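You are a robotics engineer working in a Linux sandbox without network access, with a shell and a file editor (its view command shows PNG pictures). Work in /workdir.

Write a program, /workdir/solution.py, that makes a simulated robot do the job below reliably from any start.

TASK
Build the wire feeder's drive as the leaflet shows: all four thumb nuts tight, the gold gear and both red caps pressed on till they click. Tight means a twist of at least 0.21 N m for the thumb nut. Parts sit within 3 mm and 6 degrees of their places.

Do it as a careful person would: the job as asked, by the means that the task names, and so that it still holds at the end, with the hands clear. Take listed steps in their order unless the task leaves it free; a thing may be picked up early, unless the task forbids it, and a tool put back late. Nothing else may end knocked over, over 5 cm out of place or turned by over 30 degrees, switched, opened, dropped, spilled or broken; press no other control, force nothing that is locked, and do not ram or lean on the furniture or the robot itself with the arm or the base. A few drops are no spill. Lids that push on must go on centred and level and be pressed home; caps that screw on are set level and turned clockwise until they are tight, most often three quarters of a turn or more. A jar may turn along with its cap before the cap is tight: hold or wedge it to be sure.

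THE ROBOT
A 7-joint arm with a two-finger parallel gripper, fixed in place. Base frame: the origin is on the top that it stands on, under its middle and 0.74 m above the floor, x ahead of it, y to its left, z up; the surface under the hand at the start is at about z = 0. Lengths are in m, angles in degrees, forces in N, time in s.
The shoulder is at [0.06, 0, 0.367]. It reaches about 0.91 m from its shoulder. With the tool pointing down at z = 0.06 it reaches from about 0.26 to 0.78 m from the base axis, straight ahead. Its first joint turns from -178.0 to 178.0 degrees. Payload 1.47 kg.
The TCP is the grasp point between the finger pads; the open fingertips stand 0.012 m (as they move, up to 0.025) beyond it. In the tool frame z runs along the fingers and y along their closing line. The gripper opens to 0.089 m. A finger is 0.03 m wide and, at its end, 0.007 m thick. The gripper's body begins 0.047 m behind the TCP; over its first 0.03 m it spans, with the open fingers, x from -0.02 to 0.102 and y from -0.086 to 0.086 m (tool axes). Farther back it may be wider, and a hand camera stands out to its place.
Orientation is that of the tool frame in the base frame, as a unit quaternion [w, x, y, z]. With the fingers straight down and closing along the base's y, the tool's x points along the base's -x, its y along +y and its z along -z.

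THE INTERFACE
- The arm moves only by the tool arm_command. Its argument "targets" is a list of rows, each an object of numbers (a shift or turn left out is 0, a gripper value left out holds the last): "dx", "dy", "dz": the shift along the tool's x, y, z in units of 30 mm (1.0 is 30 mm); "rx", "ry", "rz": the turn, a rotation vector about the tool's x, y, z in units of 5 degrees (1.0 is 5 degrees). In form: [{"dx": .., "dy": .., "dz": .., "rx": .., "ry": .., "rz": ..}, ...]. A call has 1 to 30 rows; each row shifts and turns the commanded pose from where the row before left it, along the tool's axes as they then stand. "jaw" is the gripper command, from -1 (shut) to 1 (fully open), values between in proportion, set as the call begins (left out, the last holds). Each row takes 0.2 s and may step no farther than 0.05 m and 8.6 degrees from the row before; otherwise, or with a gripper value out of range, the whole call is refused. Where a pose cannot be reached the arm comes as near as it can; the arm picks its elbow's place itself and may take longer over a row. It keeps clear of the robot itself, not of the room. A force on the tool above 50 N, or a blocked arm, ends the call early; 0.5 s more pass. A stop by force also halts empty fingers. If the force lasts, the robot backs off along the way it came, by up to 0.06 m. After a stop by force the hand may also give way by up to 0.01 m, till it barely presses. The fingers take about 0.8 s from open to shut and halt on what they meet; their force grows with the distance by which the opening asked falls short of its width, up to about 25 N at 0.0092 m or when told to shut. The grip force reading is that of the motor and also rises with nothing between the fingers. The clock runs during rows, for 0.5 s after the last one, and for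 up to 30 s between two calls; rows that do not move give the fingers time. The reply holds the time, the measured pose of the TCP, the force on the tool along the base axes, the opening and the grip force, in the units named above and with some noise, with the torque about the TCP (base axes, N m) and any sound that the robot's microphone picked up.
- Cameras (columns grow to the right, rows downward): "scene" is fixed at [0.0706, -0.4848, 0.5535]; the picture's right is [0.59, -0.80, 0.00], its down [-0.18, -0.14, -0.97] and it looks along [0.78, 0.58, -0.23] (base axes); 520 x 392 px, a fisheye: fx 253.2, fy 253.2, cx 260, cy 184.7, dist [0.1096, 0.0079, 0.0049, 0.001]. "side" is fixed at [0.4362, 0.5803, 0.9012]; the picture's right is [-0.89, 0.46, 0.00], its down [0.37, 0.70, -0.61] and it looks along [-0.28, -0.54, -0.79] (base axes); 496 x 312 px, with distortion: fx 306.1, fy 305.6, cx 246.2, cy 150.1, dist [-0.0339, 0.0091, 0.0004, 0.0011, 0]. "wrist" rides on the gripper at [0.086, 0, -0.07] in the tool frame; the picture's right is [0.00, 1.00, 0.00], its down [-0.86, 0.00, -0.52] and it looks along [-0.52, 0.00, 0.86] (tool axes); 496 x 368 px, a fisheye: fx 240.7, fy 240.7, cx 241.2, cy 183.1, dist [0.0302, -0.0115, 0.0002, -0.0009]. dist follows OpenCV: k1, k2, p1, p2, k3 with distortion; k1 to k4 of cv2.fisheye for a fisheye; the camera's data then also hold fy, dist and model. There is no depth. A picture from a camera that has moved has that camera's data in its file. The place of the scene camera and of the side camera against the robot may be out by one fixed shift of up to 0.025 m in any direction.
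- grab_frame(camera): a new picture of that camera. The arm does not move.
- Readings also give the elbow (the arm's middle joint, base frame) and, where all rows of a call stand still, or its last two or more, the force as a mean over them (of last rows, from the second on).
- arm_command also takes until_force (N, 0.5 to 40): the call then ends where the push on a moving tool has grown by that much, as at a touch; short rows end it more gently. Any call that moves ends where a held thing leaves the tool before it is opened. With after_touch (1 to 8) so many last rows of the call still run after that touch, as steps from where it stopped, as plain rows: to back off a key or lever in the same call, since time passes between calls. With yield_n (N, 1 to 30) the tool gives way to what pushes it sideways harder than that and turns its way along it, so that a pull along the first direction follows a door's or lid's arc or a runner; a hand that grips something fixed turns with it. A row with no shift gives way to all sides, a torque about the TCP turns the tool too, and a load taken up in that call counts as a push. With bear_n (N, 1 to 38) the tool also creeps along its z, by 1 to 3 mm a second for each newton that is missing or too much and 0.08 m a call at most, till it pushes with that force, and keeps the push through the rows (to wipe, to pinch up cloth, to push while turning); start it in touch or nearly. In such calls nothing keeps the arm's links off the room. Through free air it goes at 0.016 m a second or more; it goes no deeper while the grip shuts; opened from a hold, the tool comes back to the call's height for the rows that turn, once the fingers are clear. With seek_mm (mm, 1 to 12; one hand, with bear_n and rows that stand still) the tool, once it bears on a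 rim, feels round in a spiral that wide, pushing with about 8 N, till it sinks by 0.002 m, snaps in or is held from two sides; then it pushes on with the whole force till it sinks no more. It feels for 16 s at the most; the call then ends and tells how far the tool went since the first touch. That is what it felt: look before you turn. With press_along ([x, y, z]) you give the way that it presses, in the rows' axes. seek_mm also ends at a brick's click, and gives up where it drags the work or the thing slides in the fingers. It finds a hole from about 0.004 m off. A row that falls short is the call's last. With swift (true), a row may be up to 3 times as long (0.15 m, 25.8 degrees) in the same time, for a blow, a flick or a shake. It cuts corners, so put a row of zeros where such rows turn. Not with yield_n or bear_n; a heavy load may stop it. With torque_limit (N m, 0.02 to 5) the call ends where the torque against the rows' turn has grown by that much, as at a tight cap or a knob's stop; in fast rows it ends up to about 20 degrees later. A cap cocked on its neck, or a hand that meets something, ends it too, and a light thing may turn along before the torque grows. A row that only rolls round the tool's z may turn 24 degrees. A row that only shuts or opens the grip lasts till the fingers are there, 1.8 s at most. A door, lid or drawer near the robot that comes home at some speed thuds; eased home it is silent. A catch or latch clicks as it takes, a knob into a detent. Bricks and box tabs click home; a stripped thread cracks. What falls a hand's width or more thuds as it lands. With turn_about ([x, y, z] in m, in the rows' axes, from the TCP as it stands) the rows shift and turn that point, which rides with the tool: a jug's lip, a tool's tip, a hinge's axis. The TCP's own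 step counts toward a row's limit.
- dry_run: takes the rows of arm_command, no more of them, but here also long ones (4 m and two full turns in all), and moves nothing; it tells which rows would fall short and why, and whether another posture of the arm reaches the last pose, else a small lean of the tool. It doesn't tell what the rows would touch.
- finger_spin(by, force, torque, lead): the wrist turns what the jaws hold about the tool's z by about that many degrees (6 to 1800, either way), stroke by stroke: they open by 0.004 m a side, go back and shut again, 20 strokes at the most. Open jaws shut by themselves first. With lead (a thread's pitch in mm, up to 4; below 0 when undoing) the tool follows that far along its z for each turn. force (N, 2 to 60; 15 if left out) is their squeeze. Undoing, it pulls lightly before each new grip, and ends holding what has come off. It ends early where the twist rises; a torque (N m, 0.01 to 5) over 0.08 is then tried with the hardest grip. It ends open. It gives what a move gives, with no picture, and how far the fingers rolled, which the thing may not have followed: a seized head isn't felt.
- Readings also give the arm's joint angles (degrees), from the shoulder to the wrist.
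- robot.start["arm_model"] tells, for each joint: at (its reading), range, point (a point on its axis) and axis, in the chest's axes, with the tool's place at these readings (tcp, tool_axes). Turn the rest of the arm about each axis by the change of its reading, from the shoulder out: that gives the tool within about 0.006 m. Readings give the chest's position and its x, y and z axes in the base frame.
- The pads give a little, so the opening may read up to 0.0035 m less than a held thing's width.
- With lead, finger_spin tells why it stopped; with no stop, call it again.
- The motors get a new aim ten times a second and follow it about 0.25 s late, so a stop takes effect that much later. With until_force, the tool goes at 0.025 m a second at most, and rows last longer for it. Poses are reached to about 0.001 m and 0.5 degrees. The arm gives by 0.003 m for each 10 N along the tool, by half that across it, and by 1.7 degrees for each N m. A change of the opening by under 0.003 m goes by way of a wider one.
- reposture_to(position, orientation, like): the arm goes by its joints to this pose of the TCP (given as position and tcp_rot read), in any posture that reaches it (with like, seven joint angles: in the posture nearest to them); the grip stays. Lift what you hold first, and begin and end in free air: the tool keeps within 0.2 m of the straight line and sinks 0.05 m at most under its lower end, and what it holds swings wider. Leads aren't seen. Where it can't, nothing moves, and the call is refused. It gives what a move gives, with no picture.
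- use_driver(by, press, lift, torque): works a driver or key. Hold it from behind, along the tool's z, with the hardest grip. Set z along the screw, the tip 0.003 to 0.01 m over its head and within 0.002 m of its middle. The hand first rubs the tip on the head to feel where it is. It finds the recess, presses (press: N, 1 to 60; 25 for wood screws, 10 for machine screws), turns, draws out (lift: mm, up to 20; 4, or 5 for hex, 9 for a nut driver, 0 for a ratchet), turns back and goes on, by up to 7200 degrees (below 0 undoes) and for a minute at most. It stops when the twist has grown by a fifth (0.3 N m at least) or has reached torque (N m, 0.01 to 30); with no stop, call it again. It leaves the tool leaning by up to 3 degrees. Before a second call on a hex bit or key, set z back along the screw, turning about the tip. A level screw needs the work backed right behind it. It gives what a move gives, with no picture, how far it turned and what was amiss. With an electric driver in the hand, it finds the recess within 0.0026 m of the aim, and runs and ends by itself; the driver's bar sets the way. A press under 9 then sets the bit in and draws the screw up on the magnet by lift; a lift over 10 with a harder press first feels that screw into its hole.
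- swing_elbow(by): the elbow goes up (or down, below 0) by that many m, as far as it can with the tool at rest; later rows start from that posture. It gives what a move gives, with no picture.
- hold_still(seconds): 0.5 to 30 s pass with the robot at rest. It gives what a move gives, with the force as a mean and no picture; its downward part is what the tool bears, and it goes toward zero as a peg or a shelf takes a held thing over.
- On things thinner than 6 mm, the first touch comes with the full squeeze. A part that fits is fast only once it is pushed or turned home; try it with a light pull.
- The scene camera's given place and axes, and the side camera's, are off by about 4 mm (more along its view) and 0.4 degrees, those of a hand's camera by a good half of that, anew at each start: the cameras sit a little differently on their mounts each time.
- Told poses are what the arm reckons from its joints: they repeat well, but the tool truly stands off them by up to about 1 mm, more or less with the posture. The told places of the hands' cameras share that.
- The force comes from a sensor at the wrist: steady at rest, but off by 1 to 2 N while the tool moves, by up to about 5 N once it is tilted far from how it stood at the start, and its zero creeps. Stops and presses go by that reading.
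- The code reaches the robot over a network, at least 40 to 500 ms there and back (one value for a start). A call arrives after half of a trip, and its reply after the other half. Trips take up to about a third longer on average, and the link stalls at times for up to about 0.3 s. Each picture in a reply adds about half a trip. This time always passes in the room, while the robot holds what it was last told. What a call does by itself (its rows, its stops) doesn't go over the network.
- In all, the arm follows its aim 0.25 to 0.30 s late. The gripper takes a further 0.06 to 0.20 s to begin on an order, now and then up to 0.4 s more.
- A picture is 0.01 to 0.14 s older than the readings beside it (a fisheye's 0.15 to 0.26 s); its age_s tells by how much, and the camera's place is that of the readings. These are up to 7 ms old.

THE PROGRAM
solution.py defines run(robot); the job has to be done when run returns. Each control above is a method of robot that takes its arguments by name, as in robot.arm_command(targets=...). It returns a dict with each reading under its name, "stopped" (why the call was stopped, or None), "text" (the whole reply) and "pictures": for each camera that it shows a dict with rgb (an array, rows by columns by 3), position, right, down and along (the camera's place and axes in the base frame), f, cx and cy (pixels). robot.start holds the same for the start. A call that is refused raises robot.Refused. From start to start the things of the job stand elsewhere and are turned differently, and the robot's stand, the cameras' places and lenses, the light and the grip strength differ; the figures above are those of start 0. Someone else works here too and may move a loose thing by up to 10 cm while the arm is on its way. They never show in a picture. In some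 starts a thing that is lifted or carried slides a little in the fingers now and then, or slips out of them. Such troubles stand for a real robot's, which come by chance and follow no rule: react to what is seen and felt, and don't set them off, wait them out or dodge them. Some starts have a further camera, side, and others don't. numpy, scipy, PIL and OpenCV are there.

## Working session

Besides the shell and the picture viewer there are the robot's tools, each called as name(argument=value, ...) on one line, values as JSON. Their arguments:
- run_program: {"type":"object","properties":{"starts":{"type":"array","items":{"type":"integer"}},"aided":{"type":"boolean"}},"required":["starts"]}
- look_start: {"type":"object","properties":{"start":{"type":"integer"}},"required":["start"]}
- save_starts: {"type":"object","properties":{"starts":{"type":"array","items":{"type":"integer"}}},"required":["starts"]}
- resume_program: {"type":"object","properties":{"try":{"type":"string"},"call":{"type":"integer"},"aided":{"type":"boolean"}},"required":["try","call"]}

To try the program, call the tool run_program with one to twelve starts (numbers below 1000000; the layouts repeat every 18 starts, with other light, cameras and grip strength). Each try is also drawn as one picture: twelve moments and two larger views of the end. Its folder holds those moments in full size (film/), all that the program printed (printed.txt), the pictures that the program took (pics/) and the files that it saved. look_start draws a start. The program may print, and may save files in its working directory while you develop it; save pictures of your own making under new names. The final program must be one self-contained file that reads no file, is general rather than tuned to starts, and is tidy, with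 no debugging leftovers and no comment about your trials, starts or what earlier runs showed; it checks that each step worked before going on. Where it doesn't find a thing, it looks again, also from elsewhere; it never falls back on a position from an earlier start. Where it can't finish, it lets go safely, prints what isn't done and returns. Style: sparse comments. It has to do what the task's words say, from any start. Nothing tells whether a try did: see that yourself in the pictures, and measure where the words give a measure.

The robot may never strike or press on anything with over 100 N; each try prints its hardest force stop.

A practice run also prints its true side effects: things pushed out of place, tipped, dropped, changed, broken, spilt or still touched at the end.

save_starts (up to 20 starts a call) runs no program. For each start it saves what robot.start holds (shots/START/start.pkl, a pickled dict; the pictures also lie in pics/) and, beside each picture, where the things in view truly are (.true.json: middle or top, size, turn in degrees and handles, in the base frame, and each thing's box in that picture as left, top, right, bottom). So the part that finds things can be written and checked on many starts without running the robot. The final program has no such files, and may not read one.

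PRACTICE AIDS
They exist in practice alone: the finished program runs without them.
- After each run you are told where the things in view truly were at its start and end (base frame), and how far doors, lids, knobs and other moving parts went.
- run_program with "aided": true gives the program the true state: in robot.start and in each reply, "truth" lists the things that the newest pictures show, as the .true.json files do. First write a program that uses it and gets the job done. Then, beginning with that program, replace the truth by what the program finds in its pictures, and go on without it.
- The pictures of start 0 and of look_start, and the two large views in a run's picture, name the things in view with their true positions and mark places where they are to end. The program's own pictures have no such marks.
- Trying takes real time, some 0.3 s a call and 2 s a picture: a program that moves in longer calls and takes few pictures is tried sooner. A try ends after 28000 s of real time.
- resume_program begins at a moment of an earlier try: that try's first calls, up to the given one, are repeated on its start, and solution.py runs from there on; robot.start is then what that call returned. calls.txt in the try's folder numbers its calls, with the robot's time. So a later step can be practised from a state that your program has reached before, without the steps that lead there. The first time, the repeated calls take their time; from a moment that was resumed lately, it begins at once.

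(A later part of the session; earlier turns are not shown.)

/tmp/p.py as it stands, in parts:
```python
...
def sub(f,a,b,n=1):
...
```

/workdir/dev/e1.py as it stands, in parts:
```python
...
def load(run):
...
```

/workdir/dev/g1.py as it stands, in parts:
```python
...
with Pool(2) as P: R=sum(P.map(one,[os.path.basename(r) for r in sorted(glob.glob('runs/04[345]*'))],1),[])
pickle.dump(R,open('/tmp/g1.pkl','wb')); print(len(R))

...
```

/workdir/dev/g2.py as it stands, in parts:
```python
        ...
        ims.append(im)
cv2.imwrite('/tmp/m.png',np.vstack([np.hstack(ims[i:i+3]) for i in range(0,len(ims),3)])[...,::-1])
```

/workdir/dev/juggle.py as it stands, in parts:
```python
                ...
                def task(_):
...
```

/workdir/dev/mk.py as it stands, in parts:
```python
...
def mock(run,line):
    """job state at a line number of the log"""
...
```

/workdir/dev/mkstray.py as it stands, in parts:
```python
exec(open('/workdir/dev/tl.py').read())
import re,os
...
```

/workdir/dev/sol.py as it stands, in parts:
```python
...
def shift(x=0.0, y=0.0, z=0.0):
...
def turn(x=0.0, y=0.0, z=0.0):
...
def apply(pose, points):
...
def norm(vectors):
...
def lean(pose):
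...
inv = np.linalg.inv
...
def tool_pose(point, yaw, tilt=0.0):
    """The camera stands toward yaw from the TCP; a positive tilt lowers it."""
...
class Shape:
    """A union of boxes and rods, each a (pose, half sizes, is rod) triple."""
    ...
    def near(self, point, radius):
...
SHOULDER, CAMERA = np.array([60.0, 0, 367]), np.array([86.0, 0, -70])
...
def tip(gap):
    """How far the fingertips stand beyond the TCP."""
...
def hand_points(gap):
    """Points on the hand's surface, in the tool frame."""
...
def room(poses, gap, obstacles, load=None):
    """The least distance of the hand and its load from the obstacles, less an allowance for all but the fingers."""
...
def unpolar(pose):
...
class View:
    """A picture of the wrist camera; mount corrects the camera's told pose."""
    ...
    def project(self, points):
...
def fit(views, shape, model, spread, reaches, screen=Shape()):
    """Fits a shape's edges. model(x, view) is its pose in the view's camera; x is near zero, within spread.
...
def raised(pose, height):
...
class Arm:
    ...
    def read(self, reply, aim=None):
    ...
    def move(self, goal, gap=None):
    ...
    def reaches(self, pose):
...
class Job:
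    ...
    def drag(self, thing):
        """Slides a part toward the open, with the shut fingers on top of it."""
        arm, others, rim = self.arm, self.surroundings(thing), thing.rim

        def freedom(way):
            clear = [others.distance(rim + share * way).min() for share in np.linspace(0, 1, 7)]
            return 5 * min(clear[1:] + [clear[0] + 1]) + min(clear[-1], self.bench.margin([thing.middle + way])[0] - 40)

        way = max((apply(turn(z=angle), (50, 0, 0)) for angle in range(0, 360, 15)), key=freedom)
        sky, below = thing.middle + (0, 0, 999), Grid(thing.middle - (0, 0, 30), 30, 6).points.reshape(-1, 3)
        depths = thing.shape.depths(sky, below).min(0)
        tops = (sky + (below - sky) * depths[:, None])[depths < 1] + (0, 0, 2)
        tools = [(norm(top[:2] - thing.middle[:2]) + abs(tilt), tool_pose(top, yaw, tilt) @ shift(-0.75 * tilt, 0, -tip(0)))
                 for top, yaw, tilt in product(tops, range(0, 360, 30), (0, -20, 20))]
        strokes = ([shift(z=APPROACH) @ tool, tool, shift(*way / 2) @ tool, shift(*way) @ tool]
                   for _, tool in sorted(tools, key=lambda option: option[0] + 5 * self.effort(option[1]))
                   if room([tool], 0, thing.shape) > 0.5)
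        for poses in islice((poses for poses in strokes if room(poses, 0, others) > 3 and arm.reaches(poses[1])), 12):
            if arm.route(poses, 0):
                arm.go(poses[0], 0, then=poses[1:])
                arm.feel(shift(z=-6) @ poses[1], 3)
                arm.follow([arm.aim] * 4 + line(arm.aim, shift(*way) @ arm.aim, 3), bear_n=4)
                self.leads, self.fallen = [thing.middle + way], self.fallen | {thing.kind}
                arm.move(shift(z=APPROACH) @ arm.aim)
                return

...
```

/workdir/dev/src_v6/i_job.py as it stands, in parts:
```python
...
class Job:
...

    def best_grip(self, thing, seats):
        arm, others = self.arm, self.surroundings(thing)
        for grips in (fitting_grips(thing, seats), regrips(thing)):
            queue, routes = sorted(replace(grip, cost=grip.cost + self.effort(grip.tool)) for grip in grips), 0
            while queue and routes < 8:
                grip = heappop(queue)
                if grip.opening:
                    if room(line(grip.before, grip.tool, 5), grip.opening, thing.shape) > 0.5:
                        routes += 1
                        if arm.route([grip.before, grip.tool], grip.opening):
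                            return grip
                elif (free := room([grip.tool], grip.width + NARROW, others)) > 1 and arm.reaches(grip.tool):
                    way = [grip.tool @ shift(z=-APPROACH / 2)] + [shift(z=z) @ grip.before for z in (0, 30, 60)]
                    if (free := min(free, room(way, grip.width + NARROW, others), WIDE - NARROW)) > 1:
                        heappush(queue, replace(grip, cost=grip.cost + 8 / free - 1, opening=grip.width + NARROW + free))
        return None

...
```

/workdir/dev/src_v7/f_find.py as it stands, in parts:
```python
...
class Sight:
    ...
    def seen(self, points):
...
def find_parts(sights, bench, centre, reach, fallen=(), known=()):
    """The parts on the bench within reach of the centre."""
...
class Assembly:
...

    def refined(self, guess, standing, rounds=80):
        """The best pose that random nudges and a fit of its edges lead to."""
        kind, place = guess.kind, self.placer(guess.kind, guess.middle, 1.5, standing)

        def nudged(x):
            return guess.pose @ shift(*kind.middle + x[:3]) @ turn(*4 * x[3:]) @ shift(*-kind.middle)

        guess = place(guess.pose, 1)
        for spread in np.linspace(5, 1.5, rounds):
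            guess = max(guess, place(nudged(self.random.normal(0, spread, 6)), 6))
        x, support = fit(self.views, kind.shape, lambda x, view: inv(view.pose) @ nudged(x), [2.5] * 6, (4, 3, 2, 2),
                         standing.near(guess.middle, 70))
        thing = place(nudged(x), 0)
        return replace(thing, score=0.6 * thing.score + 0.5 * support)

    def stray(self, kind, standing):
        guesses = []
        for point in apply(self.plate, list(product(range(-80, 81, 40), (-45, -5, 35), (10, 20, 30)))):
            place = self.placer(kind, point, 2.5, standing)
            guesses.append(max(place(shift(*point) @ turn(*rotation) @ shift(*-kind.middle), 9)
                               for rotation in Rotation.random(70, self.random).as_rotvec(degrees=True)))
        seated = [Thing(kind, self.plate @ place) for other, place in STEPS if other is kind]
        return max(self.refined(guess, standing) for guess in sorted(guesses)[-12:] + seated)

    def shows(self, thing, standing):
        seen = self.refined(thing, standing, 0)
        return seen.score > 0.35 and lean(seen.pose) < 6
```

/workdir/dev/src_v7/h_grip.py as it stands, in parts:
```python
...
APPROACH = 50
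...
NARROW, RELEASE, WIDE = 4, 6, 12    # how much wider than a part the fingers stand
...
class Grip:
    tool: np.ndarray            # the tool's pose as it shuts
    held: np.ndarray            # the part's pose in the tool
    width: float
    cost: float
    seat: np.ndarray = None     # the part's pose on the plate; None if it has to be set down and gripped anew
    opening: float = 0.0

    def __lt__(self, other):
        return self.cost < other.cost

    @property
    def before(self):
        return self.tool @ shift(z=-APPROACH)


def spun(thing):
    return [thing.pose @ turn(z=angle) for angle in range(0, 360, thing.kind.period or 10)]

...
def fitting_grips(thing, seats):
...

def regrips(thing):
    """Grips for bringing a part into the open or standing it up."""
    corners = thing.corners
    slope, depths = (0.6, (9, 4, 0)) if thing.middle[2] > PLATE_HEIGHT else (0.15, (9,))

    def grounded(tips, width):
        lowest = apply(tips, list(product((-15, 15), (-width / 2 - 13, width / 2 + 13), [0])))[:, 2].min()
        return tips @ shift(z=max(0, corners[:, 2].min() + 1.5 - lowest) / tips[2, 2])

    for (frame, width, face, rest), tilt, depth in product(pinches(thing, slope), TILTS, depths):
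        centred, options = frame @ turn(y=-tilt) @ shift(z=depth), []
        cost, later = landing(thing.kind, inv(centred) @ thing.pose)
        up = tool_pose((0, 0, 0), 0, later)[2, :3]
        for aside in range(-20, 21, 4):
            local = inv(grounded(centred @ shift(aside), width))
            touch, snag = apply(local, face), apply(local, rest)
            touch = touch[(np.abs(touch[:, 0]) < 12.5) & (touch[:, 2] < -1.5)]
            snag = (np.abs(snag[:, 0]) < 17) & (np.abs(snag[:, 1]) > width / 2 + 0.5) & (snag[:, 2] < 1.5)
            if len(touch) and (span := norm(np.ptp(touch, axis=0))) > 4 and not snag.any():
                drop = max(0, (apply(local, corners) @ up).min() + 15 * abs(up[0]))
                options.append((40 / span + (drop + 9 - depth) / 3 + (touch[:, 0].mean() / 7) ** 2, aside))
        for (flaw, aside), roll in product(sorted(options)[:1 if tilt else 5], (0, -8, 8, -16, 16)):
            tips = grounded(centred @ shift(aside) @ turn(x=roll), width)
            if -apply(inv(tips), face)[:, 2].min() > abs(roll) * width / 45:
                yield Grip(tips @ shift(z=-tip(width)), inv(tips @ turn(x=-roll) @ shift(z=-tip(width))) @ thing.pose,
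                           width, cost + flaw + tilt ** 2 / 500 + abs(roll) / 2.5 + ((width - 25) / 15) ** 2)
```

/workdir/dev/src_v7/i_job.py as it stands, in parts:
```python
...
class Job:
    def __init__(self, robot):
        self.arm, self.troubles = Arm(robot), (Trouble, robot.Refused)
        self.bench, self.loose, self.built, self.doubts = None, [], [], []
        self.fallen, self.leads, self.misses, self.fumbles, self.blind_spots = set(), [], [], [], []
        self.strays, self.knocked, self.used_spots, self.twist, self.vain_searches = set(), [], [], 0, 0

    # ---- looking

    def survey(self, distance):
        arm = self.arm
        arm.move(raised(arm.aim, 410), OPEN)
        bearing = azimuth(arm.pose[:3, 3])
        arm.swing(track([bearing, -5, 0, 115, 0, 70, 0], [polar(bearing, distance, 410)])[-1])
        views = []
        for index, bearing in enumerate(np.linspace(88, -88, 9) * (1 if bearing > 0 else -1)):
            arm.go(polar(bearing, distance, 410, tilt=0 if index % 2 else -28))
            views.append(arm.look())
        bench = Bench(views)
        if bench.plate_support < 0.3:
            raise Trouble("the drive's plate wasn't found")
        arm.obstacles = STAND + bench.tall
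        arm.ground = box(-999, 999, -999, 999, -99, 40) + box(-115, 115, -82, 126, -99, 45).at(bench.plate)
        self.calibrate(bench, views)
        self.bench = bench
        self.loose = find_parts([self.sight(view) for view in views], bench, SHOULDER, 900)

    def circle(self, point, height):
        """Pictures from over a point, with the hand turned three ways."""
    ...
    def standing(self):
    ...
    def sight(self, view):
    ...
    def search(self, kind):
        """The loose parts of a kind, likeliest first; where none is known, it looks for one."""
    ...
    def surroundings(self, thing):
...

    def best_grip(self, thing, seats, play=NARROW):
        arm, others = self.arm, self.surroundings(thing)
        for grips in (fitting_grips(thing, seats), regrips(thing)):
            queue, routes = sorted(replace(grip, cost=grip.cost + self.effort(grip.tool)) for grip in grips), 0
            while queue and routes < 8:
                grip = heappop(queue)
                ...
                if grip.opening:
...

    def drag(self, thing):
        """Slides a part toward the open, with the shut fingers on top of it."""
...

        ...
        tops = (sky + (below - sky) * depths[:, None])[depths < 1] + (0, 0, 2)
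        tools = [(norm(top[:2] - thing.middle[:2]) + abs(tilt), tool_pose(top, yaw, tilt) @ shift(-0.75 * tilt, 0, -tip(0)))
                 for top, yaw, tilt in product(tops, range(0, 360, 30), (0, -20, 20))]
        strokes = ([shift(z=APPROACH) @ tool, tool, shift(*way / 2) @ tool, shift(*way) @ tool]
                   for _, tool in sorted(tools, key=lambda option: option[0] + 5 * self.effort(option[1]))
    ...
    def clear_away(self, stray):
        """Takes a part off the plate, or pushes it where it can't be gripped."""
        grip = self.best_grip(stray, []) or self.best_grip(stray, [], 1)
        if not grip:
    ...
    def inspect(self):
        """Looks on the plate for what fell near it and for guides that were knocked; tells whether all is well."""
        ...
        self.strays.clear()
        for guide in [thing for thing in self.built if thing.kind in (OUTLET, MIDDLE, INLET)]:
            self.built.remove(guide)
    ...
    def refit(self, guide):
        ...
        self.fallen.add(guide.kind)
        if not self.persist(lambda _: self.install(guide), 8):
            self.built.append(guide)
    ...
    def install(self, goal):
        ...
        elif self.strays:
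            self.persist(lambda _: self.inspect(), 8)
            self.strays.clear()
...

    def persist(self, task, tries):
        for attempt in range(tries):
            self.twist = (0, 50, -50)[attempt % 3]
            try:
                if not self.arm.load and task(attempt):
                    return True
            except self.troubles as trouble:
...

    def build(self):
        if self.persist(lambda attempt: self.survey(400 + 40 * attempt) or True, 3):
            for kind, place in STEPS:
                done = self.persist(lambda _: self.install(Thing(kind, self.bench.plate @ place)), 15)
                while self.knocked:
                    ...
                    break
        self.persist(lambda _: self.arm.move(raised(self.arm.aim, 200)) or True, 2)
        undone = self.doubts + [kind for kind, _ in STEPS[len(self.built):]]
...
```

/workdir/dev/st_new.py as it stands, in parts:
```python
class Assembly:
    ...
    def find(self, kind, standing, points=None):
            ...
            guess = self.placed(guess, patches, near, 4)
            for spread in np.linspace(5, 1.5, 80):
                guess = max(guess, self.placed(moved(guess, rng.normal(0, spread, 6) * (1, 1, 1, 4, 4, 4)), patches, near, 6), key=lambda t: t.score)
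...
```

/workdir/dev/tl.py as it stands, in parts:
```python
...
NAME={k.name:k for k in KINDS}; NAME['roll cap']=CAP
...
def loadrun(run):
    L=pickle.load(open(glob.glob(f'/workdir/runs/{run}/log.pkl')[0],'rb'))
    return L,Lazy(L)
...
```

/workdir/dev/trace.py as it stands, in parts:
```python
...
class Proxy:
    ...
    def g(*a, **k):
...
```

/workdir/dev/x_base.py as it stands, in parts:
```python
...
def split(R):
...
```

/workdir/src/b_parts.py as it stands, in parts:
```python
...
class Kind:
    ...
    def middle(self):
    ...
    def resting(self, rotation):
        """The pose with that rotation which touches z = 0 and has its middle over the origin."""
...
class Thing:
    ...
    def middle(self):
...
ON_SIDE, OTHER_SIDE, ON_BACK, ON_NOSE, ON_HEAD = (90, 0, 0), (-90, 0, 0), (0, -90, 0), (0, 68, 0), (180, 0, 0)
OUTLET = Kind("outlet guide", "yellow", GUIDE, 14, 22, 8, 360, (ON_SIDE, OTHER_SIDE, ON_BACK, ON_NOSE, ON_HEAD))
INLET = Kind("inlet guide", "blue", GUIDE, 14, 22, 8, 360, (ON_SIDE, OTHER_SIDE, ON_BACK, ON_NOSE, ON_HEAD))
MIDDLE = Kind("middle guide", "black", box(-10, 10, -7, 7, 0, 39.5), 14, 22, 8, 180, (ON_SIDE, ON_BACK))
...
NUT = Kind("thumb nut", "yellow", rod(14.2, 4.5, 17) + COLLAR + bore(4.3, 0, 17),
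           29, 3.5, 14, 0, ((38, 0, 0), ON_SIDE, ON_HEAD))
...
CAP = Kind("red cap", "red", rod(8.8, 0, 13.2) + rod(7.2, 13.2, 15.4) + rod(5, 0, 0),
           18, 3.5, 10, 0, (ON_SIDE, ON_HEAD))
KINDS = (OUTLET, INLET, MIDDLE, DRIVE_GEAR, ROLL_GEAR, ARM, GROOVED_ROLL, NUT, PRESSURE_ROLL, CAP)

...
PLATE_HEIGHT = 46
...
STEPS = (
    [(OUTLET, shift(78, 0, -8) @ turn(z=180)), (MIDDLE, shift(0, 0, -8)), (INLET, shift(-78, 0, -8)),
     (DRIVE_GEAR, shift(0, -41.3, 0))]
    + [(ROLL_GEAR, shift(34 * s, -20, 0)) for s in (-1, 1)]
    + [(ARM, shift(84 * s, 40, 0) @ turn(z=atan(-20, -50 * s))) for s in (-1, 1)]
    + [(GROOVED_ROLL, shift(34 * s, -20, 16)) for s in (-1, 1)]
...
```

```bash
cd /workdir && python3 - <<'E'
import pickle
R=pickle.load(open('/tmp/g1.pkl','rb')); print(max(r[-2]-r[-4] for r in R if 0<=r[4]<3 and r[-1]>5))
exec(open('/tmp/p.py').read())
s=open('src/f_find.py').read(); a=s.index('    def shows(')
open('src/f_find.py','w').write(s[:a]+'''    def shows(self, guide, standing):
        """Whether a guide stands straight in its pocket."""
        def fitted(start):
            def tipped(x, view):
                return inv(view.pose) @ guide.pose @ shift(z=4) @ turn(*start + x) @ shift(z=norm(start + x) / 6 - 4)

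            x, support = fit(self.views, guide.kind.shape, tipped, (4, 4), (3, 2, 2), standing.near(guide.middle, 70))
            straight = norm(start + x) < 5
            return support + 0.1 * straight, straight and support > 0.35

        return max(fitted(np.array(start)) for start in product((0, -12, 12), repeat=2))[1]
''')
sub('f_find.py','for other, place in STEPS if other is kind]','for other, place in STEPS if other is kind in GUIDES]')
sub('f_find.py','for other, place in STEPS if other is kind in GUIDES]','for other, place in STEPS[:len(GUIDES)] if other is kind]')
sub('f_find.py','def refined(self, guess, standing, rounds=80):','def refined(self, guess, standing):')
sub('f_find.py','np.linspace(5, 1.5, rounds)','np.linspace(5, 1.5, 80)')
sub('b_parts.py','KINDS = (OUTLET, INLET, MIDDLE, DRIVE','GUIDES = (OUTLET, INLET, MIDDLE)\nKINDS = (*GUIDES, DRIVE')
sub('i_job.py','in (OUTLET, MIDDLE, INLET)]','in GUIDES]')
E
./build.sh; cat > dev/at.py <<'E'
exec(open('/workdir/dev/tl.py').read())
ims=[]
for a in sys.argv[1:]:
    run,x,y,first=a.split(','); L=pickle.load(open(f'runs/{run}/log.pkl','rb')); p=np.array([float(x),float(y),10]); C=[]
    for i,l in list(enumerate(L['views']))[int(first):]:
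        v=View(l['pic'],l['tool'],l['gap'],L['mount']); c=v.project(p[None])[0]
        if 30<c[0]<466 and 30<c[1]<330 and all(norm(v.eye-e)>30 for _,_,_,e in C): C.append((norm(v.eye-p),i,c,v.eye))
    C=sorted(C,key=lambda c:c[0])[:4]
    for _,i,c,_ in C:
        im=cv2.resize(cv2.getRectSubPix(np.ascontiguousarray(L['views'][i]['pic']['rgb']),(200,160),(float(c[0]),float(c[1]))),None,fx=1.6,fy=1.6,interpolation=cv2.INTER_CUBIC)
        cv2.putText(im,'%s/%d'%(run[9:],i),(4,16),0,.6,(255,0,255),2); ims.append(im)
    ims+=[np.zeros((256,320,3),np.uint8)]*(4-len(C))
cv2.imwrite('/tmp/m.png',np.vstack([np.hstack(ims[i:i+4]) for i in range(0,len(ims),4)])[...,::-1])
E
grep -E " grip " runs/045_start27/out.txt | tail -3 | cut -c1-110; grep -E " grip " runs/045_start23/out.txt | tail -2 | cut -c1-110; grep -E " grip .*arm|TROUBLE.*arm|DROP pressure" runs/045_start33/out.txt | cut -c1-150 | head -24
```

```text
0.0025509374106261196
2562.7 grip 0.0s thumb nut [ 256.3 -465.2   11.9] yaw 75 lean 38 sc 0.70+0.07 None
2586.6 grip 0.0s thumb nut [ 256.4 -465.    11.9] yaw 69 lean 38 sc 0.71+0.08 None
2591.8 grip 0.0s thumb nut [ 256.3 -465.1   11.9] yaw 77 lean 38 sc 0.69+0.08 None
3142.4 grip 0.2s red cap [185.8 479.    8.8] yaw -178 lean 90 sc 0.72+0.02 None
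3148.3 grip 0.1s red cap [185.8 479.    8.8] yaw -178 lean 90 sc 0.72+0.02 None
 759.7 grip 0.6s pressure arm [160.  214.7  19. ] yaw 119 lean 0 sc 0.64+0.10 ([70.0, 255.0, 47.0, -6.0, 4.0, 40.0], 12.3, 'slanted')
 781.8 grip 0.0s pressure arm [139.6 381.4  19. ] yaw 135 lean 0 sc 0.75+0.08 ([75.0, 378.0, 29.0, 59.0, -0.0, -0.0], -8.7, '')
 787.0 grip 0.0s pressure arm [139.7 382.   19. ] yaw 135 lean 0 sc 0.78+0.10 ([75.0, 379.0, 29.0, 59.0, -0.0, -0.0], -8.7, '')
 796.6 DROP pressure arm view 71
 801.0 TROUBLE the pressure arm slipped out of the fingers
 824.7 grip 5.8s pressure arm [712.7 414.2  19. ] yaw -43 lean 0 sc 0.63+0.01 ([30.0, 776.0, 46.0, -1.0, -1.0, -50.0], 15.5, 'slanted')
 851.3 grip 5.8s pressure arm [713.8 414.7  19. ] yaw -43 lean 0 sc 0.70+0.10 ([30.0, 777.0, 46.0, -2.0, -2.0, -50.0], 15.5, 'slanted')
 879.6 grip 0.0s pressure arm [559.  120.6  19. ] yaw -58 lean 0 sc 0.76+0.08 ([16.0, 507.0, 29.0, -74.0, -0.0, 0.0], -8.5, '')
 885.8 grip 0.0s pressure arm [559.  120.6  19. ] yaw -58 lean 0 sc 0.79+0.10 ([16.0, 507.0, 29.0, -74.0, -0.0, 0.0], -8.5, '')
 907.3 grip 0.0s pressure arm [253.1 404.9  19. ] yaw 63 lean 0 sc 0.60+0.08 ([65.0, 427.0, 29.0, -2.0, -0.0, 0.0], -8.3, '')
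 913.8 grip 0.0s pressure arm [252.  392.5  19. ] yaw 66 lean 0 sc 0.42+0.03 ([64.0, 415.0, 29.0, 2.0, -0.0, -0.0], -8.3, '')
 920.4 grip 0.0s pressure arm [256.3 400.9  19. ] yaw 66 lean 0 sc 0.46+0.03 ([64.0, 424.0, 29.0, 2.0, -0.0, -0.0], -8.3, '')
 926.1 grip 0.0s pressure arm [252.6 392.8  19. ] yaw 64 lean 0 sc 0.43+0.01 ([64.0, 415.0, 29.0, 0.0, -0.0, -0.0], -8.3, '')
 926.1 TROUBLE the pressure arm isn't where it was
 942.5 grip 0.3s pressure arm [260.7 401.9  19. ] yaw 65 lean 0 sc 0.53+0.03 ([63.0, 449.0, 26.0, -178.0, 0.0, 0.0], 2.9, 'slanted')
 951.2 grip 0.1s pressure arm [260.1 409.1  19. ] yaw 64 lean 0 sc 0.50+0.06 ([64.0, 433.0, 29.0, 0.0, -0.0, -0.0], -6.4, '')
 963.4 grip 0.0s pressure arm [255.6 399.6  19. ] yaw 65 lean 0 sc 0.45+0.06 ([64.0, 423.0, 29.0, 1.0, -0.0, -0.0], -8.4, '')
 969.2 grip 0.2s pressure arm [256.6 402.4  10. ] yaw -116 lean 160 sc 0.45+0.03 ([64.0, 436.0, 31.0, -180.0, 0.0, -30.0], 116.0, 'slanted')
 969.2 TROUBLE the pressure arm isn't where it was
 977.0 grip 0.0s pressure arm [252.8 403.2  19. ] yaw 63 lean 0 sc 0.58+0.05 ([65.0, 425.0, 29.0, -1.0, -0.0, 0.0], -8.1, '')
 982.6 grip 0.2s pressure arm [255.9 401.6  10. ] yaw 64 lean 160 sc 0.42+0.01 ([64.0, 450.0, 39.0, 0.0, 0.0, -15.0], 208.6, 'slanted')
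 995.4 grip 0.1s pressure arm [256.2 401.4  19. ] yaw 65 lean 0 sc 0.50+0.03 ([64.0, 425.0, 29.0, -179.0, 0.0, 0.0], -8.4, '')
1006.4 grip 0.0s pressure arm [260.8 411.3  19. ] yaw 64 lean 0 sc 0.49+0.04 ([64.0, 436.0, 29.0, -180.0, 0.0, 0.0], -7.8, '')
1006.4 TROUBLE the pressure arm isn't where it was
```

```bash
cd /workdir && python3 dev/at.py 045_start22,500,84,90 045_start23,187,479,190 045_start27,256,-465,150 045_start33,256,401,72; python3 - <<'E'
import pickle,numpy as np
L=pickle.load(open('/workdir/runs/045_start33/log.pkl','rb'))
print({(*np.round(t['centre'],3).tolist(),t.get('tilt')) for l in L['views'][72:100] for t in l['truth'] or [] if t['name']=='pressure arm' and t['centre'][0]<.28})
E
```

```text
{(0.258, 0.403, 0.033, 2)}
```

View /tmp/m.png

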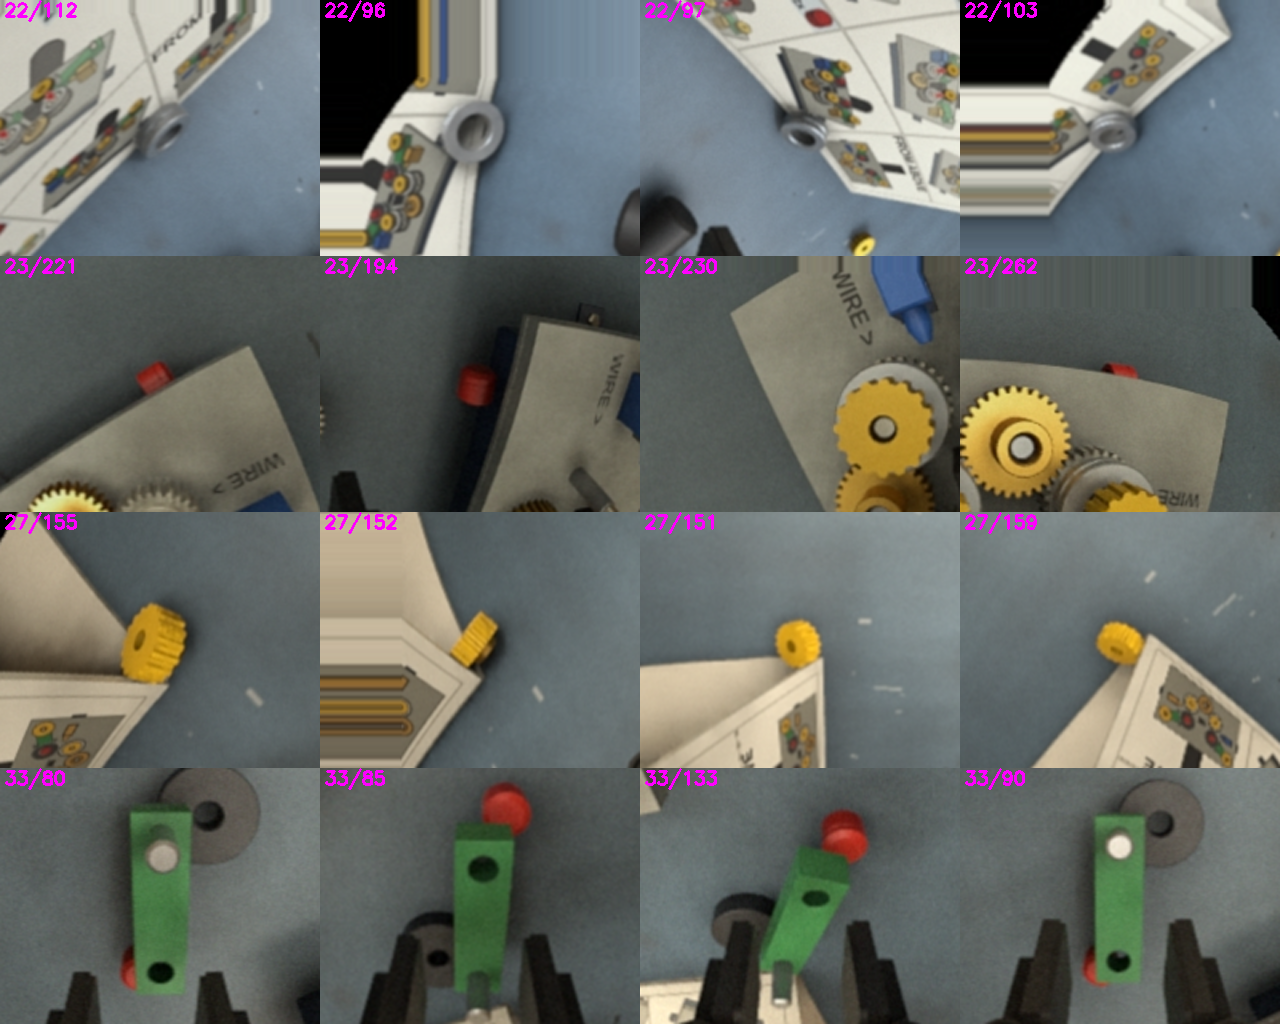

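```bash
cd /workdir && python3 - <<'E'
exec(open('/tmp/p.py').read())
J='i_job.py'; H='h_grip.py'; F='f_find.py'
sub(H,'def regrips(thing):','def regrips(thing, slope=0.15, depths=(9,)):')
sub(H,'''    slope, depths = (0.6, (9, 4, 0)) if thing.middle[2] > PLATE_HEIGHT else (0.15, (9,))
''','')
sub(J,'''    def best_grip(self, thing, seats, play=NARROW):
        arm, others = self.arm, self.surroundings(thing)
        for grips in (fitting_grips(thing, seats), regrips(thing)):
''','''    def best_grip(self, thing, seats):
        arm, others = self.arm, self.surroundings(thing)
        awkward = regrips(thing, 0.6, (9, 4, 0)) if self.attempt % 3 < 2 else ()
        for grips, play in ((fitting_grips(thing, seats), NARROW), (regrips(thing), NARROW), (awkward, 2)):
''')
sub(J,'grip = self.best_grip(stray, []) or self.best_grip(stray, [], 1)','grip = self.best_grip(stray, [])')
sub(J,'self.used_spots, self.twist, self.vain_searches','self.used_spots, self.attempt, self.vain_searches')
sub(J,'''    # ---- looking
''','''    @property
    def twist(self):
        """The turn of the hand that is preferred; it differs from try to try."""
        return (0, 50, -50)[self.attempt % 3]

    # ---- looking
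''')
sub(J,'''    def persist(self, task, tries):
        for attempt in range(tries):
            self.twist = (0, 50, -50)[attempt % 3]
            try:
                if not self.arm.load and task(attempt):
''','''    def persist(self, tries, task, *arguments):
        for attempt in range(tries):
            self.attempt = attempt
            try:
                if not self.arm.load and task(*arguments):
''')
sub(J,'self.persist(lambda _: self.install(guide), 8)','self.persist(8, self.install, guide)')
sub(J,'self.persist(lambda _: self.inspect(), 8)','self.persist(9, self.inspect)')
sub(J,'self.persist(lambda attempt: self.survey(400 + 40 * attempt) or True, 3)','self.persist(3, self.survey)')
sub(J,'self.persist(lambda _: self.install(Thing(kind, self.bench.plate @ place)), 15)','self.persist(18, self.install, Thing(kind, self.bench.plate @ place))')
sub(J,'self.persist(lambda _: self.arm.move(raised(self.arm.aim, 200)) or True, 2)','self.persist(2, self.withdraw)')
sub(J,'''    def build(self):''','''    def withdraw(self):
        self.arm.move(raised(self.arm.aim, 200))
        return True

    def build(self):''')
sub(J,'''    def survey(self, distance):
        arm = self.arm
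''','''    def survey(self):
        arm, distance = self.arm, 400 + 40 * self.attempt
''')
sub(J,'''bench, SHOULDER, 900)
''','''bench, SHOULDER, 900)
        return bool(self.loose)
''')
sub(J,'range(0, 360, 30), (0, -20, 20))]','range(0, 360, 30), (0, -20, 20, -40))]')
sub(J,'shift(-0.75 * tilt, 0, -tip(0))','shift(-15 * np.sign(tilt), 0, -tip(0))')
sub(J,'strokes = ([shift(z=APPROACH) @ tool, tool,','strokes = ([tool @ shift(z=-APPROACH), tool,')
E
./build.sh; cat > dev/a5.py <<'E'
exec(open('/workdir/dev/mk.py').read())
import time
from multiprocessing import Pool
class Went(Exception): pass
def one(a):
    run,n,l=a; job,L,V,i=mock(run,n); m=re.search(r's ([a-z ]+) \[(.*?)\] yaw (\S+) lean (\S+)',l); k=NAME[m[1]]; p=np.array(m[2].split(),float)
    job.fallen={k}; F=[]
    for j in range(i,i-3,-1):
        F=find_parts([job.sight(V[j])],job.bench,p,120,{k})
        if any(t.kind is k and norm(t.middle-p)<15 for t in F): break
    else: return run+' lost'
    job.loose=F; t=min(F,key=lambda t:norm(t.middle-p)); t0=time.time(); h=job.best_grip(t,[]); t1=time.time(); d='no drag'
    def go(p,*a,**k): raise Went(unpolar(p)[3:].round())
    job.arm.go=go
    try: job.drag(t)
    except Went as w: d='drag %s'%w
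    return '%s %s lean %.0f %.0f+%.0fs '%(run[:4]+run[9:],k.name,lean(t.pose),t1-t0,time.time()-t1)+('NONE' if not h else 'w%.0f+%.1f cost %.0f %s'%(h.width,h.opening-h.width,h.cost,unpolar(h.tool)[4:].round()))+' '+d
C=[]
for f in sorted(glob.glob('runs/04[45]*/out.txt')):
    T=open(f).read().split('\n'); seen=set()
    for n,l in enumerate(T):
        if '=====' in l: step=l.split()[3]
        if ' grip ' in l and l.endswith('None') and ' stray ' not in T[n-1] and step not in seen and float(re.search(r'sc (\S{4})',l)[1])>.5: seen.add(step); C.append((f.split('/')[1],n,l))
with Pool(2) as P: print('\n'.join(P.map(one,C,1)))
E
OPENBLAS_NUM_THREADS=1 timeout 570 python3 dev/a5.py
```

```text
044_13 roll gear lean 119 1+0s NONE drag [-32.  -0.   0.]
044_3 inlet guide lean 90 1+0s NONE drag [43. -0. -0.]
045_21 middle guide lean 0 0+0s w14+12.0 cost 2 [-0. -0.] drag [11. -0. -0.]
045_22 roll gear lean 119 1+0s w39+5.5 cost 32 [ 18. -11.] drag [-11.  -0.   0.]
045_start23 lost
045_start23 lost
045_27 thumb nut lean 0 1+1s NONE no drag
045_27 thumb nut lean 38 1+0s NONE no drag
045_32 thumb nut lean 180 3+0s NONE drag [10. -0. -0.]
045_32 thumb nut lean 180 3+2s NONE drag [ 10.   4. -20.]
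045_32 thumb nut lean 180 4+0s NONE drag [10. -0. -0.]
045_33 inlet guide lean 90 1+0s NONE drag [29. -0. -0.]
045_35 pressure roll lean 0 2+0s w39+3.4 cost 20 [15. -3.] drag [-29.  -0.   0.]
045_35 pressure roll lean 0 1+0s w39+3.6 cost 19 [15. -3.] drag [-29.  -0.   0.]
```

```bash
cd /workdir && cat > dev/a6.py <<'E'
exec(open('/workdir/dev/mk.py').read())
class Went(Exception): pass
for run,k,p,yaw,rest in (('045_start23',CAP,(185.8,479),-178,ON_SIDE),('045_start27',NUT,(256.3,-465.1),75,(38,0,0))):
    job,L,V,i=mock(run,10**6); t=Thing(k,shift(*p)@turn(z=yaw)@k.resting(turn(*rest))); job.loose=[t]
    h=job.best_grip(t,[]); print(run,h and (h.width,h.opening,h.cost,unpolar(h.tool)))
    def go(p,*a,**k): raise Went(unpolar(p)[3:].round())
    job.arm.go=go
    try: job.drag(t); print('no drag')
    except Went as w: print('drag %s'%w)
    for s in job.surroundings(t).solids:
        d=Shape([s]).distance(t.rim).min()
        if d<25: print('   solid',s[0][:3,3].round(),s[1].round(),round(d),apply(inv(s[0]),t.middle).round())
E
OPENBLAS_NUM_THREADS=1 python3 dev/a6.py; sed -n 44,95p src/e_scene.py
```

```text
045_start23 None
no drag
   solid [252. 415.  40.] [105.  67.   6.] 16 [-64. -66. -31.]
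   solid [252. 415.  17.] [92. 55. 17.] 2 [-64. -66.  -8.]
045_start27 None
no drag
   solid [ 449. -347.  136.] [212.   1. 154.] 0 [ 219.    8. -136.]
   solid [ 449. -347.  136.] [218.   7. 160.] -6 [ 219.    8. -136.]
   solid [ 519. -414.   55.] [218. 116.  61.] 21 [ 219. -154.  -43.]
class Bench:
    """The bench and what stays put on it: the plate, the leaflet, the wall behind it and other tall things."""

    def __init__(self, views):
        self.tint = bench_tint(views)
        masks = [view.unblocked(STAND.grown(5)) for view in views]
        differences = [against_bench(view, self.tint, mask) for view, mask in zip(views, masks)]
        unlike = [unlike_bench(difference) for difference in differences]
        grid = self.grid = Grid((*SHOULDER[:2], 0), 1100, 5)
        covered, weight = grid.blend(views, unlike, masks)
        bare = cv2.morphologyEx(np.uint8((covered < 0.7) & (weight > 0)), cv2.MORPH_OPEN, disc(4))
        _, labels, stats, _ = cv2.connectedComponentsWithStats(bare)
        hull = cv2.convexHull(cv2.findNonZero(np.uint8(labels == 1 + stats[1:, cv2.CC_STAT_AREA].argmax())))
        top = cv2.fillConvexPoly(np.zeros_like(bare), hull, 1)
        self.margins = grid.cell * cv2.distanceTransform(top, cv2.DIST_L2, 3)
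        self.spots = grid.points[::4, ::4][grid.cell * cv2.distanceTransform(bare * top, cv2.DIST_L2, 3)[::4, ::4] > 35]

        raised = Grid((*SHOULDER[:2], PLATE_HEIGHT), 1100, 5)
        bright, _ = raised.blend(views, [np.clip(d[..., 2], -0.4, 0.25) for d in differences], masks)
        _, plate = best_match(raised, np.where(top, bright, 0.15), [
            (-105, 105, -72, 62, 1), (-125, -105, -72, 62, -0.25), (105, 125, -72, 62, -0.25),
            (-105, 105, -92, -72, -0.25), (-105, 105, 62, 82, -0.25), (-18, 18, 65, 120, -0.1)])
        fits = [fit_flat(views, PLATE, plate @ way, (6, 4, 3, 2), STAND) for way in (np.eye(4), shift(0, -10) @ turn(z=180))]
        self.plate, self.plate_support = max(fits, key=lambda found: found[1])

        covered, _ = grid.blend(views, unlike, [view.unblocked(STAND + self.housing.grown(5)) for view in views])
        _, leaflet = best_match(grid, np.where(top, covered, 0.5), [
            (-212, 212, 0, 50, 1), (-212, 212, -30, 0, -0.6), (-290, -230, -10, 30, -0.2), (230, 290, -10, 30, -0.2)])
        self.leaflet, self.leaflet_support = fit_flat(views, LEAFLET, leaflet, (20, 12, 8, 5, 3), STAND, (40, 40, 10))

        centre, size, angle = cv2.minAreaRect(np.float32(grid.points[top > 0, :2]))
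        wall = max((shift(*centre) @ turn(z=angle + 90 * k) @ shift(size[k % 2] / 2) for k in range(4)),
                   key=lambda rim: rim[:3, 0] @ self.leaflet[:3, 1])
        self.tall = (LEAFLET + LEAFLET_PROP).at(self.leaflet) + box(10, 300, -999, 999, 0, 999).at(wall)
        covered, _ = grid.blend(views, unlike, [view.unblocked(self.fixed.grown(12)) for view in views])
        depth = grid.cell * cv2.distanceTransform(np.uint8((covered > 0.85) & (self.margins > 15)), cv2.DIST_L2, 5)
        while depth.max() > 45:
            point, size = grid.points[np.unravel_index(depth.argmax(), depth.shape)], depth.max()
            self.tall += rod(size, 0, 60, *point[:2]) + rod(size - 6, 60, 160, *point[:2])
            depth[norm(grid.points - point) + depth < size + 14] = 0

    @property
    def housing(self):
        return (HOUSING + STUDS).at(self.plate)

    @property
    def fixed(self):
        return STAND + self.housing + self.tall

    def margin(self, points):
        """How far the points lie inside the bench's edge."""
        return sample(self.margins, (np.asarray(points)[..., :2] - self.grid.corner) / self.grid.cell)
```

```bash
cd /workdir && python3 - <<'E'
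exec(open('/tmp/p.py').read())
J='i_job.py'
s=open('src/'+J).read(); a=s.index('        tools = [(norm(top[:2]'); b=s.index('        strokes = (')
open('src/'+J,'w').write(s[:a]+'''        slants = [turn(x, y) @ shift(15 * np.sign(y), -7 * np.sign(x), -tip(0))
                  for x, y in ((0, 0), (0, 20), (0, -20), (40, 0), (-40, 0))]
        tools = [(norm(top[:2] - thing.middle[:2]) + lean(slant), tool_pose(top, yaw) @ slant)
                 for top, yaw, slant in product(tops, range(0, 360, 30), slants)]
'''+s[b:])
E
./build.sh; python3 - <<'E'
exec(open('/workdir/dev/sol.py').read())
for x,y in ((0,20),(0,-20),(40,0),(-40,0)):
    T=tool_pose((0,0,0),0)@turn(x, y) @ shift(15 * np.sign(y), -7 * np.sign(x), -tip(0)); print(apply(T,hand_points(0))[:,2].min().round(1))
E
OPENBLAS_NUM_THREADS=1 python3 dev/a6.py | grep -v solid
```

```text
0.0
0.0
-0.2
-0.2
045_start23 None
no drag
045_start27 None
no drag
```

```bash
cd /workdir && python3 - <<'E'
exec(open('/tmp/p.py').read())
sub('h_grip.py','> width / 2 + 0.5)','> width / 2 + 2.5)')
E
./build.sh dev/stress.py; OPENBLAS_NUM_THREADS=1 python3 dev/a6.py | grep -v solid; grep -n "persist\|job.twist" dev/trace.py dev/stress.py dev/onplate.py dev/juggle.py | cut -c1-120; for r in 045_start23 045_start32 044_start0 044_start5; do grep -B2 "fell short" runs/$r/out.txt | cut -c1-190; done
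```

```text
045_start23 None
no drag
045_start27 None
no drag
dev/juggle.py:12:        job.persist(lambda attempt: job.survey(400 + 40 * attempt) or True, 3)
dev/juggle.py:24:                ok = job.persist(task, 12)
 650.5 ===== step 0 outlet guide 0.0s [([60.0, 391.0, 85.0, 30.0], -3.8), ([60.0, 391.0, 85.0, -150.0], -8.4)]
 652.6 #358 arm 6 rz1 {'jaw': 1.0} [298.2 538.7 191.1] F [-0.1, 0.2, -0.1] Tz 0.0 gap 88.8/0.0 [56, 25, 10, 113, -8, 30, 6]   
 652.6 TROUBLE the arm fell short of its aim
--
1752.0 ===== step 7 pressure arm 0.0s [([55.0, 410.0, 75.0, 57.0], -8.9), ([55.0, 410.0, 75.0, -123.0], -9.3)]
1753.9 #904 arm 6 rz33 {'jaw': 1.0} [220.8 457.5 190.9] F [-0.2, 1.5, -1.1] Tz 0.0 gap 88.8/0.0 [57, 14, 14, 124, -4, 42, 3]   
1753.9 TROUBLE the arm fell short of its aim
 764.5 ===== step 2 inlet guide 0.2s [([-10.0, 261.0, 85.0, -125.0], -9.2), ([-10.0, 261.0, 85.0, 55.0], -9.0)]
 765.8 #417 arm 13 rz-9 {'jaw': 1.0} [455.3 -32.9  72.7] F [-1.0, 1.1, 1.1] Tz -0.08 gap 0.0/22.6 [-12, 54, 16, 157, 18, -82, -11] row 1: the held thing left the tool; the commande  
 765.8 TROUBLE the arm fell short of its aim
--
2632.6 ===== step 13 thumb nut 0.1s [([-48.0, 254.0, 90.0, -47.0], -10.0)]
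2635.8 #1248 arm 12 rz75 {'jaw': 1.0} [ 278.9 -322.8  193.1] F [-0.3, -0.6, 0.2] Tz 0.0 gap 88.7/0.0 [-57, -2, 1, 145, 0, 37, 0]   
2635.8 TROUBLE the arm fell short of its aim
         pressure roll [ 280.5 -325.5    6. ] yaw -0 lean 0 sc 0.78+0.05
1074.8 #500 arm 25 rz-101 {'jaw': 1.0} [336.6 361.  185.2] F [0.1, 0.2, -0.6] Tz 0.0 gap 88.3/0.0 [27, 11, 26, 130, -8, 40, 6]   
1074.8 TROUBLE the arm fell short of its aim
 358.8 ===== step 3 drive gear 0.1s [([69.0, 444.0, 85.0, 51.0], -10.0)]
 360.1 #147 arm 2 rz5 {'jaw': 1.0} [358.4 376.8 190.2] F [0.0, -0.5, 0.0] Tz -0.01 gap 88.1/0.1 [60, 13, -8, 125, 3, 42, -2]   
 360.1 TROUBLE the arm fell short of its aim
```

```bash
cd /workdir && grep -c "fell short" runs/03[45]*/out.txt | grep -v ":0"; grep -B7 "fell short" runs/044_start5/out.txt | cut -c1-190 | head -6; cat > dev/a7.py <<'E'
exec(open('/workdir/dev/mk.py').read())
job,L,V,i=mock('045_start23',10**6); t=Thing(CAP,shift(185.8,479)@turn(z=-178)@CAP.resting(turn(*ON_SIDE))); job.loose=[t]
o=job.surroundings(t); G=list(regrips(t,.6,(9,4,0))); F=[room([g.tool],g.width+2,o) for g in G]
for i in np.argsort(F)[::-1][:8]: g=G[i]; print('%.1f w%.0f c%.0f'%(F[i],g.width,g.cost),unpolar(g.tool).round(),job.arm.reaches(g.tool))
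E
OPENBLAS_NUM_THREADS=1 python3 dev/a7.py
```

```text
runs/034_start168/out.txt:1
runs/035_start175/out.txt:1
 352.2 #143 arm 1 rz-0 {'jaw': -0.28} [422.2 323.   89.5] F [0.1, -0.3, 0.2] Tz 0.0 gap 32.0/0.2 [51, 28, -9, 125, 8, 28, -14]   
 355.1 #144 arm 6 rz0 {'until_force': 5} [421.5 323.1  39.1] F [0.0, -0.5, 0.1] Tz 0.0 gap 32.0/0.1 [49, 35, -6, 123, 9, 22, -15]   
 356.6 #145 arm 1 rz0 {'jaw': -1.0} [421.7 323.1  39.3] F [0.4, 0.1, 0.2] Tz -0.01 gap 20.1/23.9 [49, 36, -6, 123, 9, 22, -15]   
 358.8 #146 arm 10 rz-20  [345.9 372.1 148.7] F [-1.9, 1.5, 0.5] Tz 0.0 gap 0.0/19.4 [60, 17, -7, 128, 4, 35, -8] row 7: the held thing left the tool; the commande  
 358.8 TROUBLE the drive gear slipped out of the fingers
 358.8 ===== step 3 drive gear 0.1s [([69.0, 444.0, 85.0, 51.0], -10.0)]
-0.2 w13 c36 [ 77. 489.  29. -75. -48. -13.] True
-0.3 w13 c40 [ 78. 493.  31. -79. -50.  -4.] True
-0.4 w13 c40 [ 77. 485.  31. -72. -46. -21.] True
-0.9 w13 c39 [ 77. 489.  28. -75. -58. -15.] True
-1.3 w13 c44 [ 78. 498.  29. -85. -61.   4.] True
-1.3 w13 c46 [ 78. 496.  29. -85. -61.   4.] True
-1.4 w13 c39 [ 77. 494.  28. -80. -60.  -6.] True
-1.4 w13 c40 [ 77. 493.  28. -80. -60.  -6.] True
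```

```bash
cd /workdir && ls src && wc -l src/*.py && cat build.sh && ls runs | tail -5
```

```text
a_geometry.py
b_parts.py
c_body.py
d_view.py
e_scene.py
f_find.py
g_arm.py
h_grip.py
i_job.py
  196 src/a_geometry.py
  111 src/b_parts.py
  148 src/c_body.py
  161 src/d_view.py
   95 src/e_scene.py
  272 src/f_find.py
  228 src/g_arm.py
   93 src/h_grip.py
  530 src/i_job.py
 1834 total
#!/bin/sh
# ./build.sh [final | extra-dev-file]
cd /workdir && cat src/[a-z]_*.py > dev/sol.py
if [ "$1" = final ]; then cp dev/sol.py solution.py; else cat dev/sol.py dev/trace.py $1 > solution.py; fi
045_start27
045_start30
045_start32
045_start33
045_start35
```

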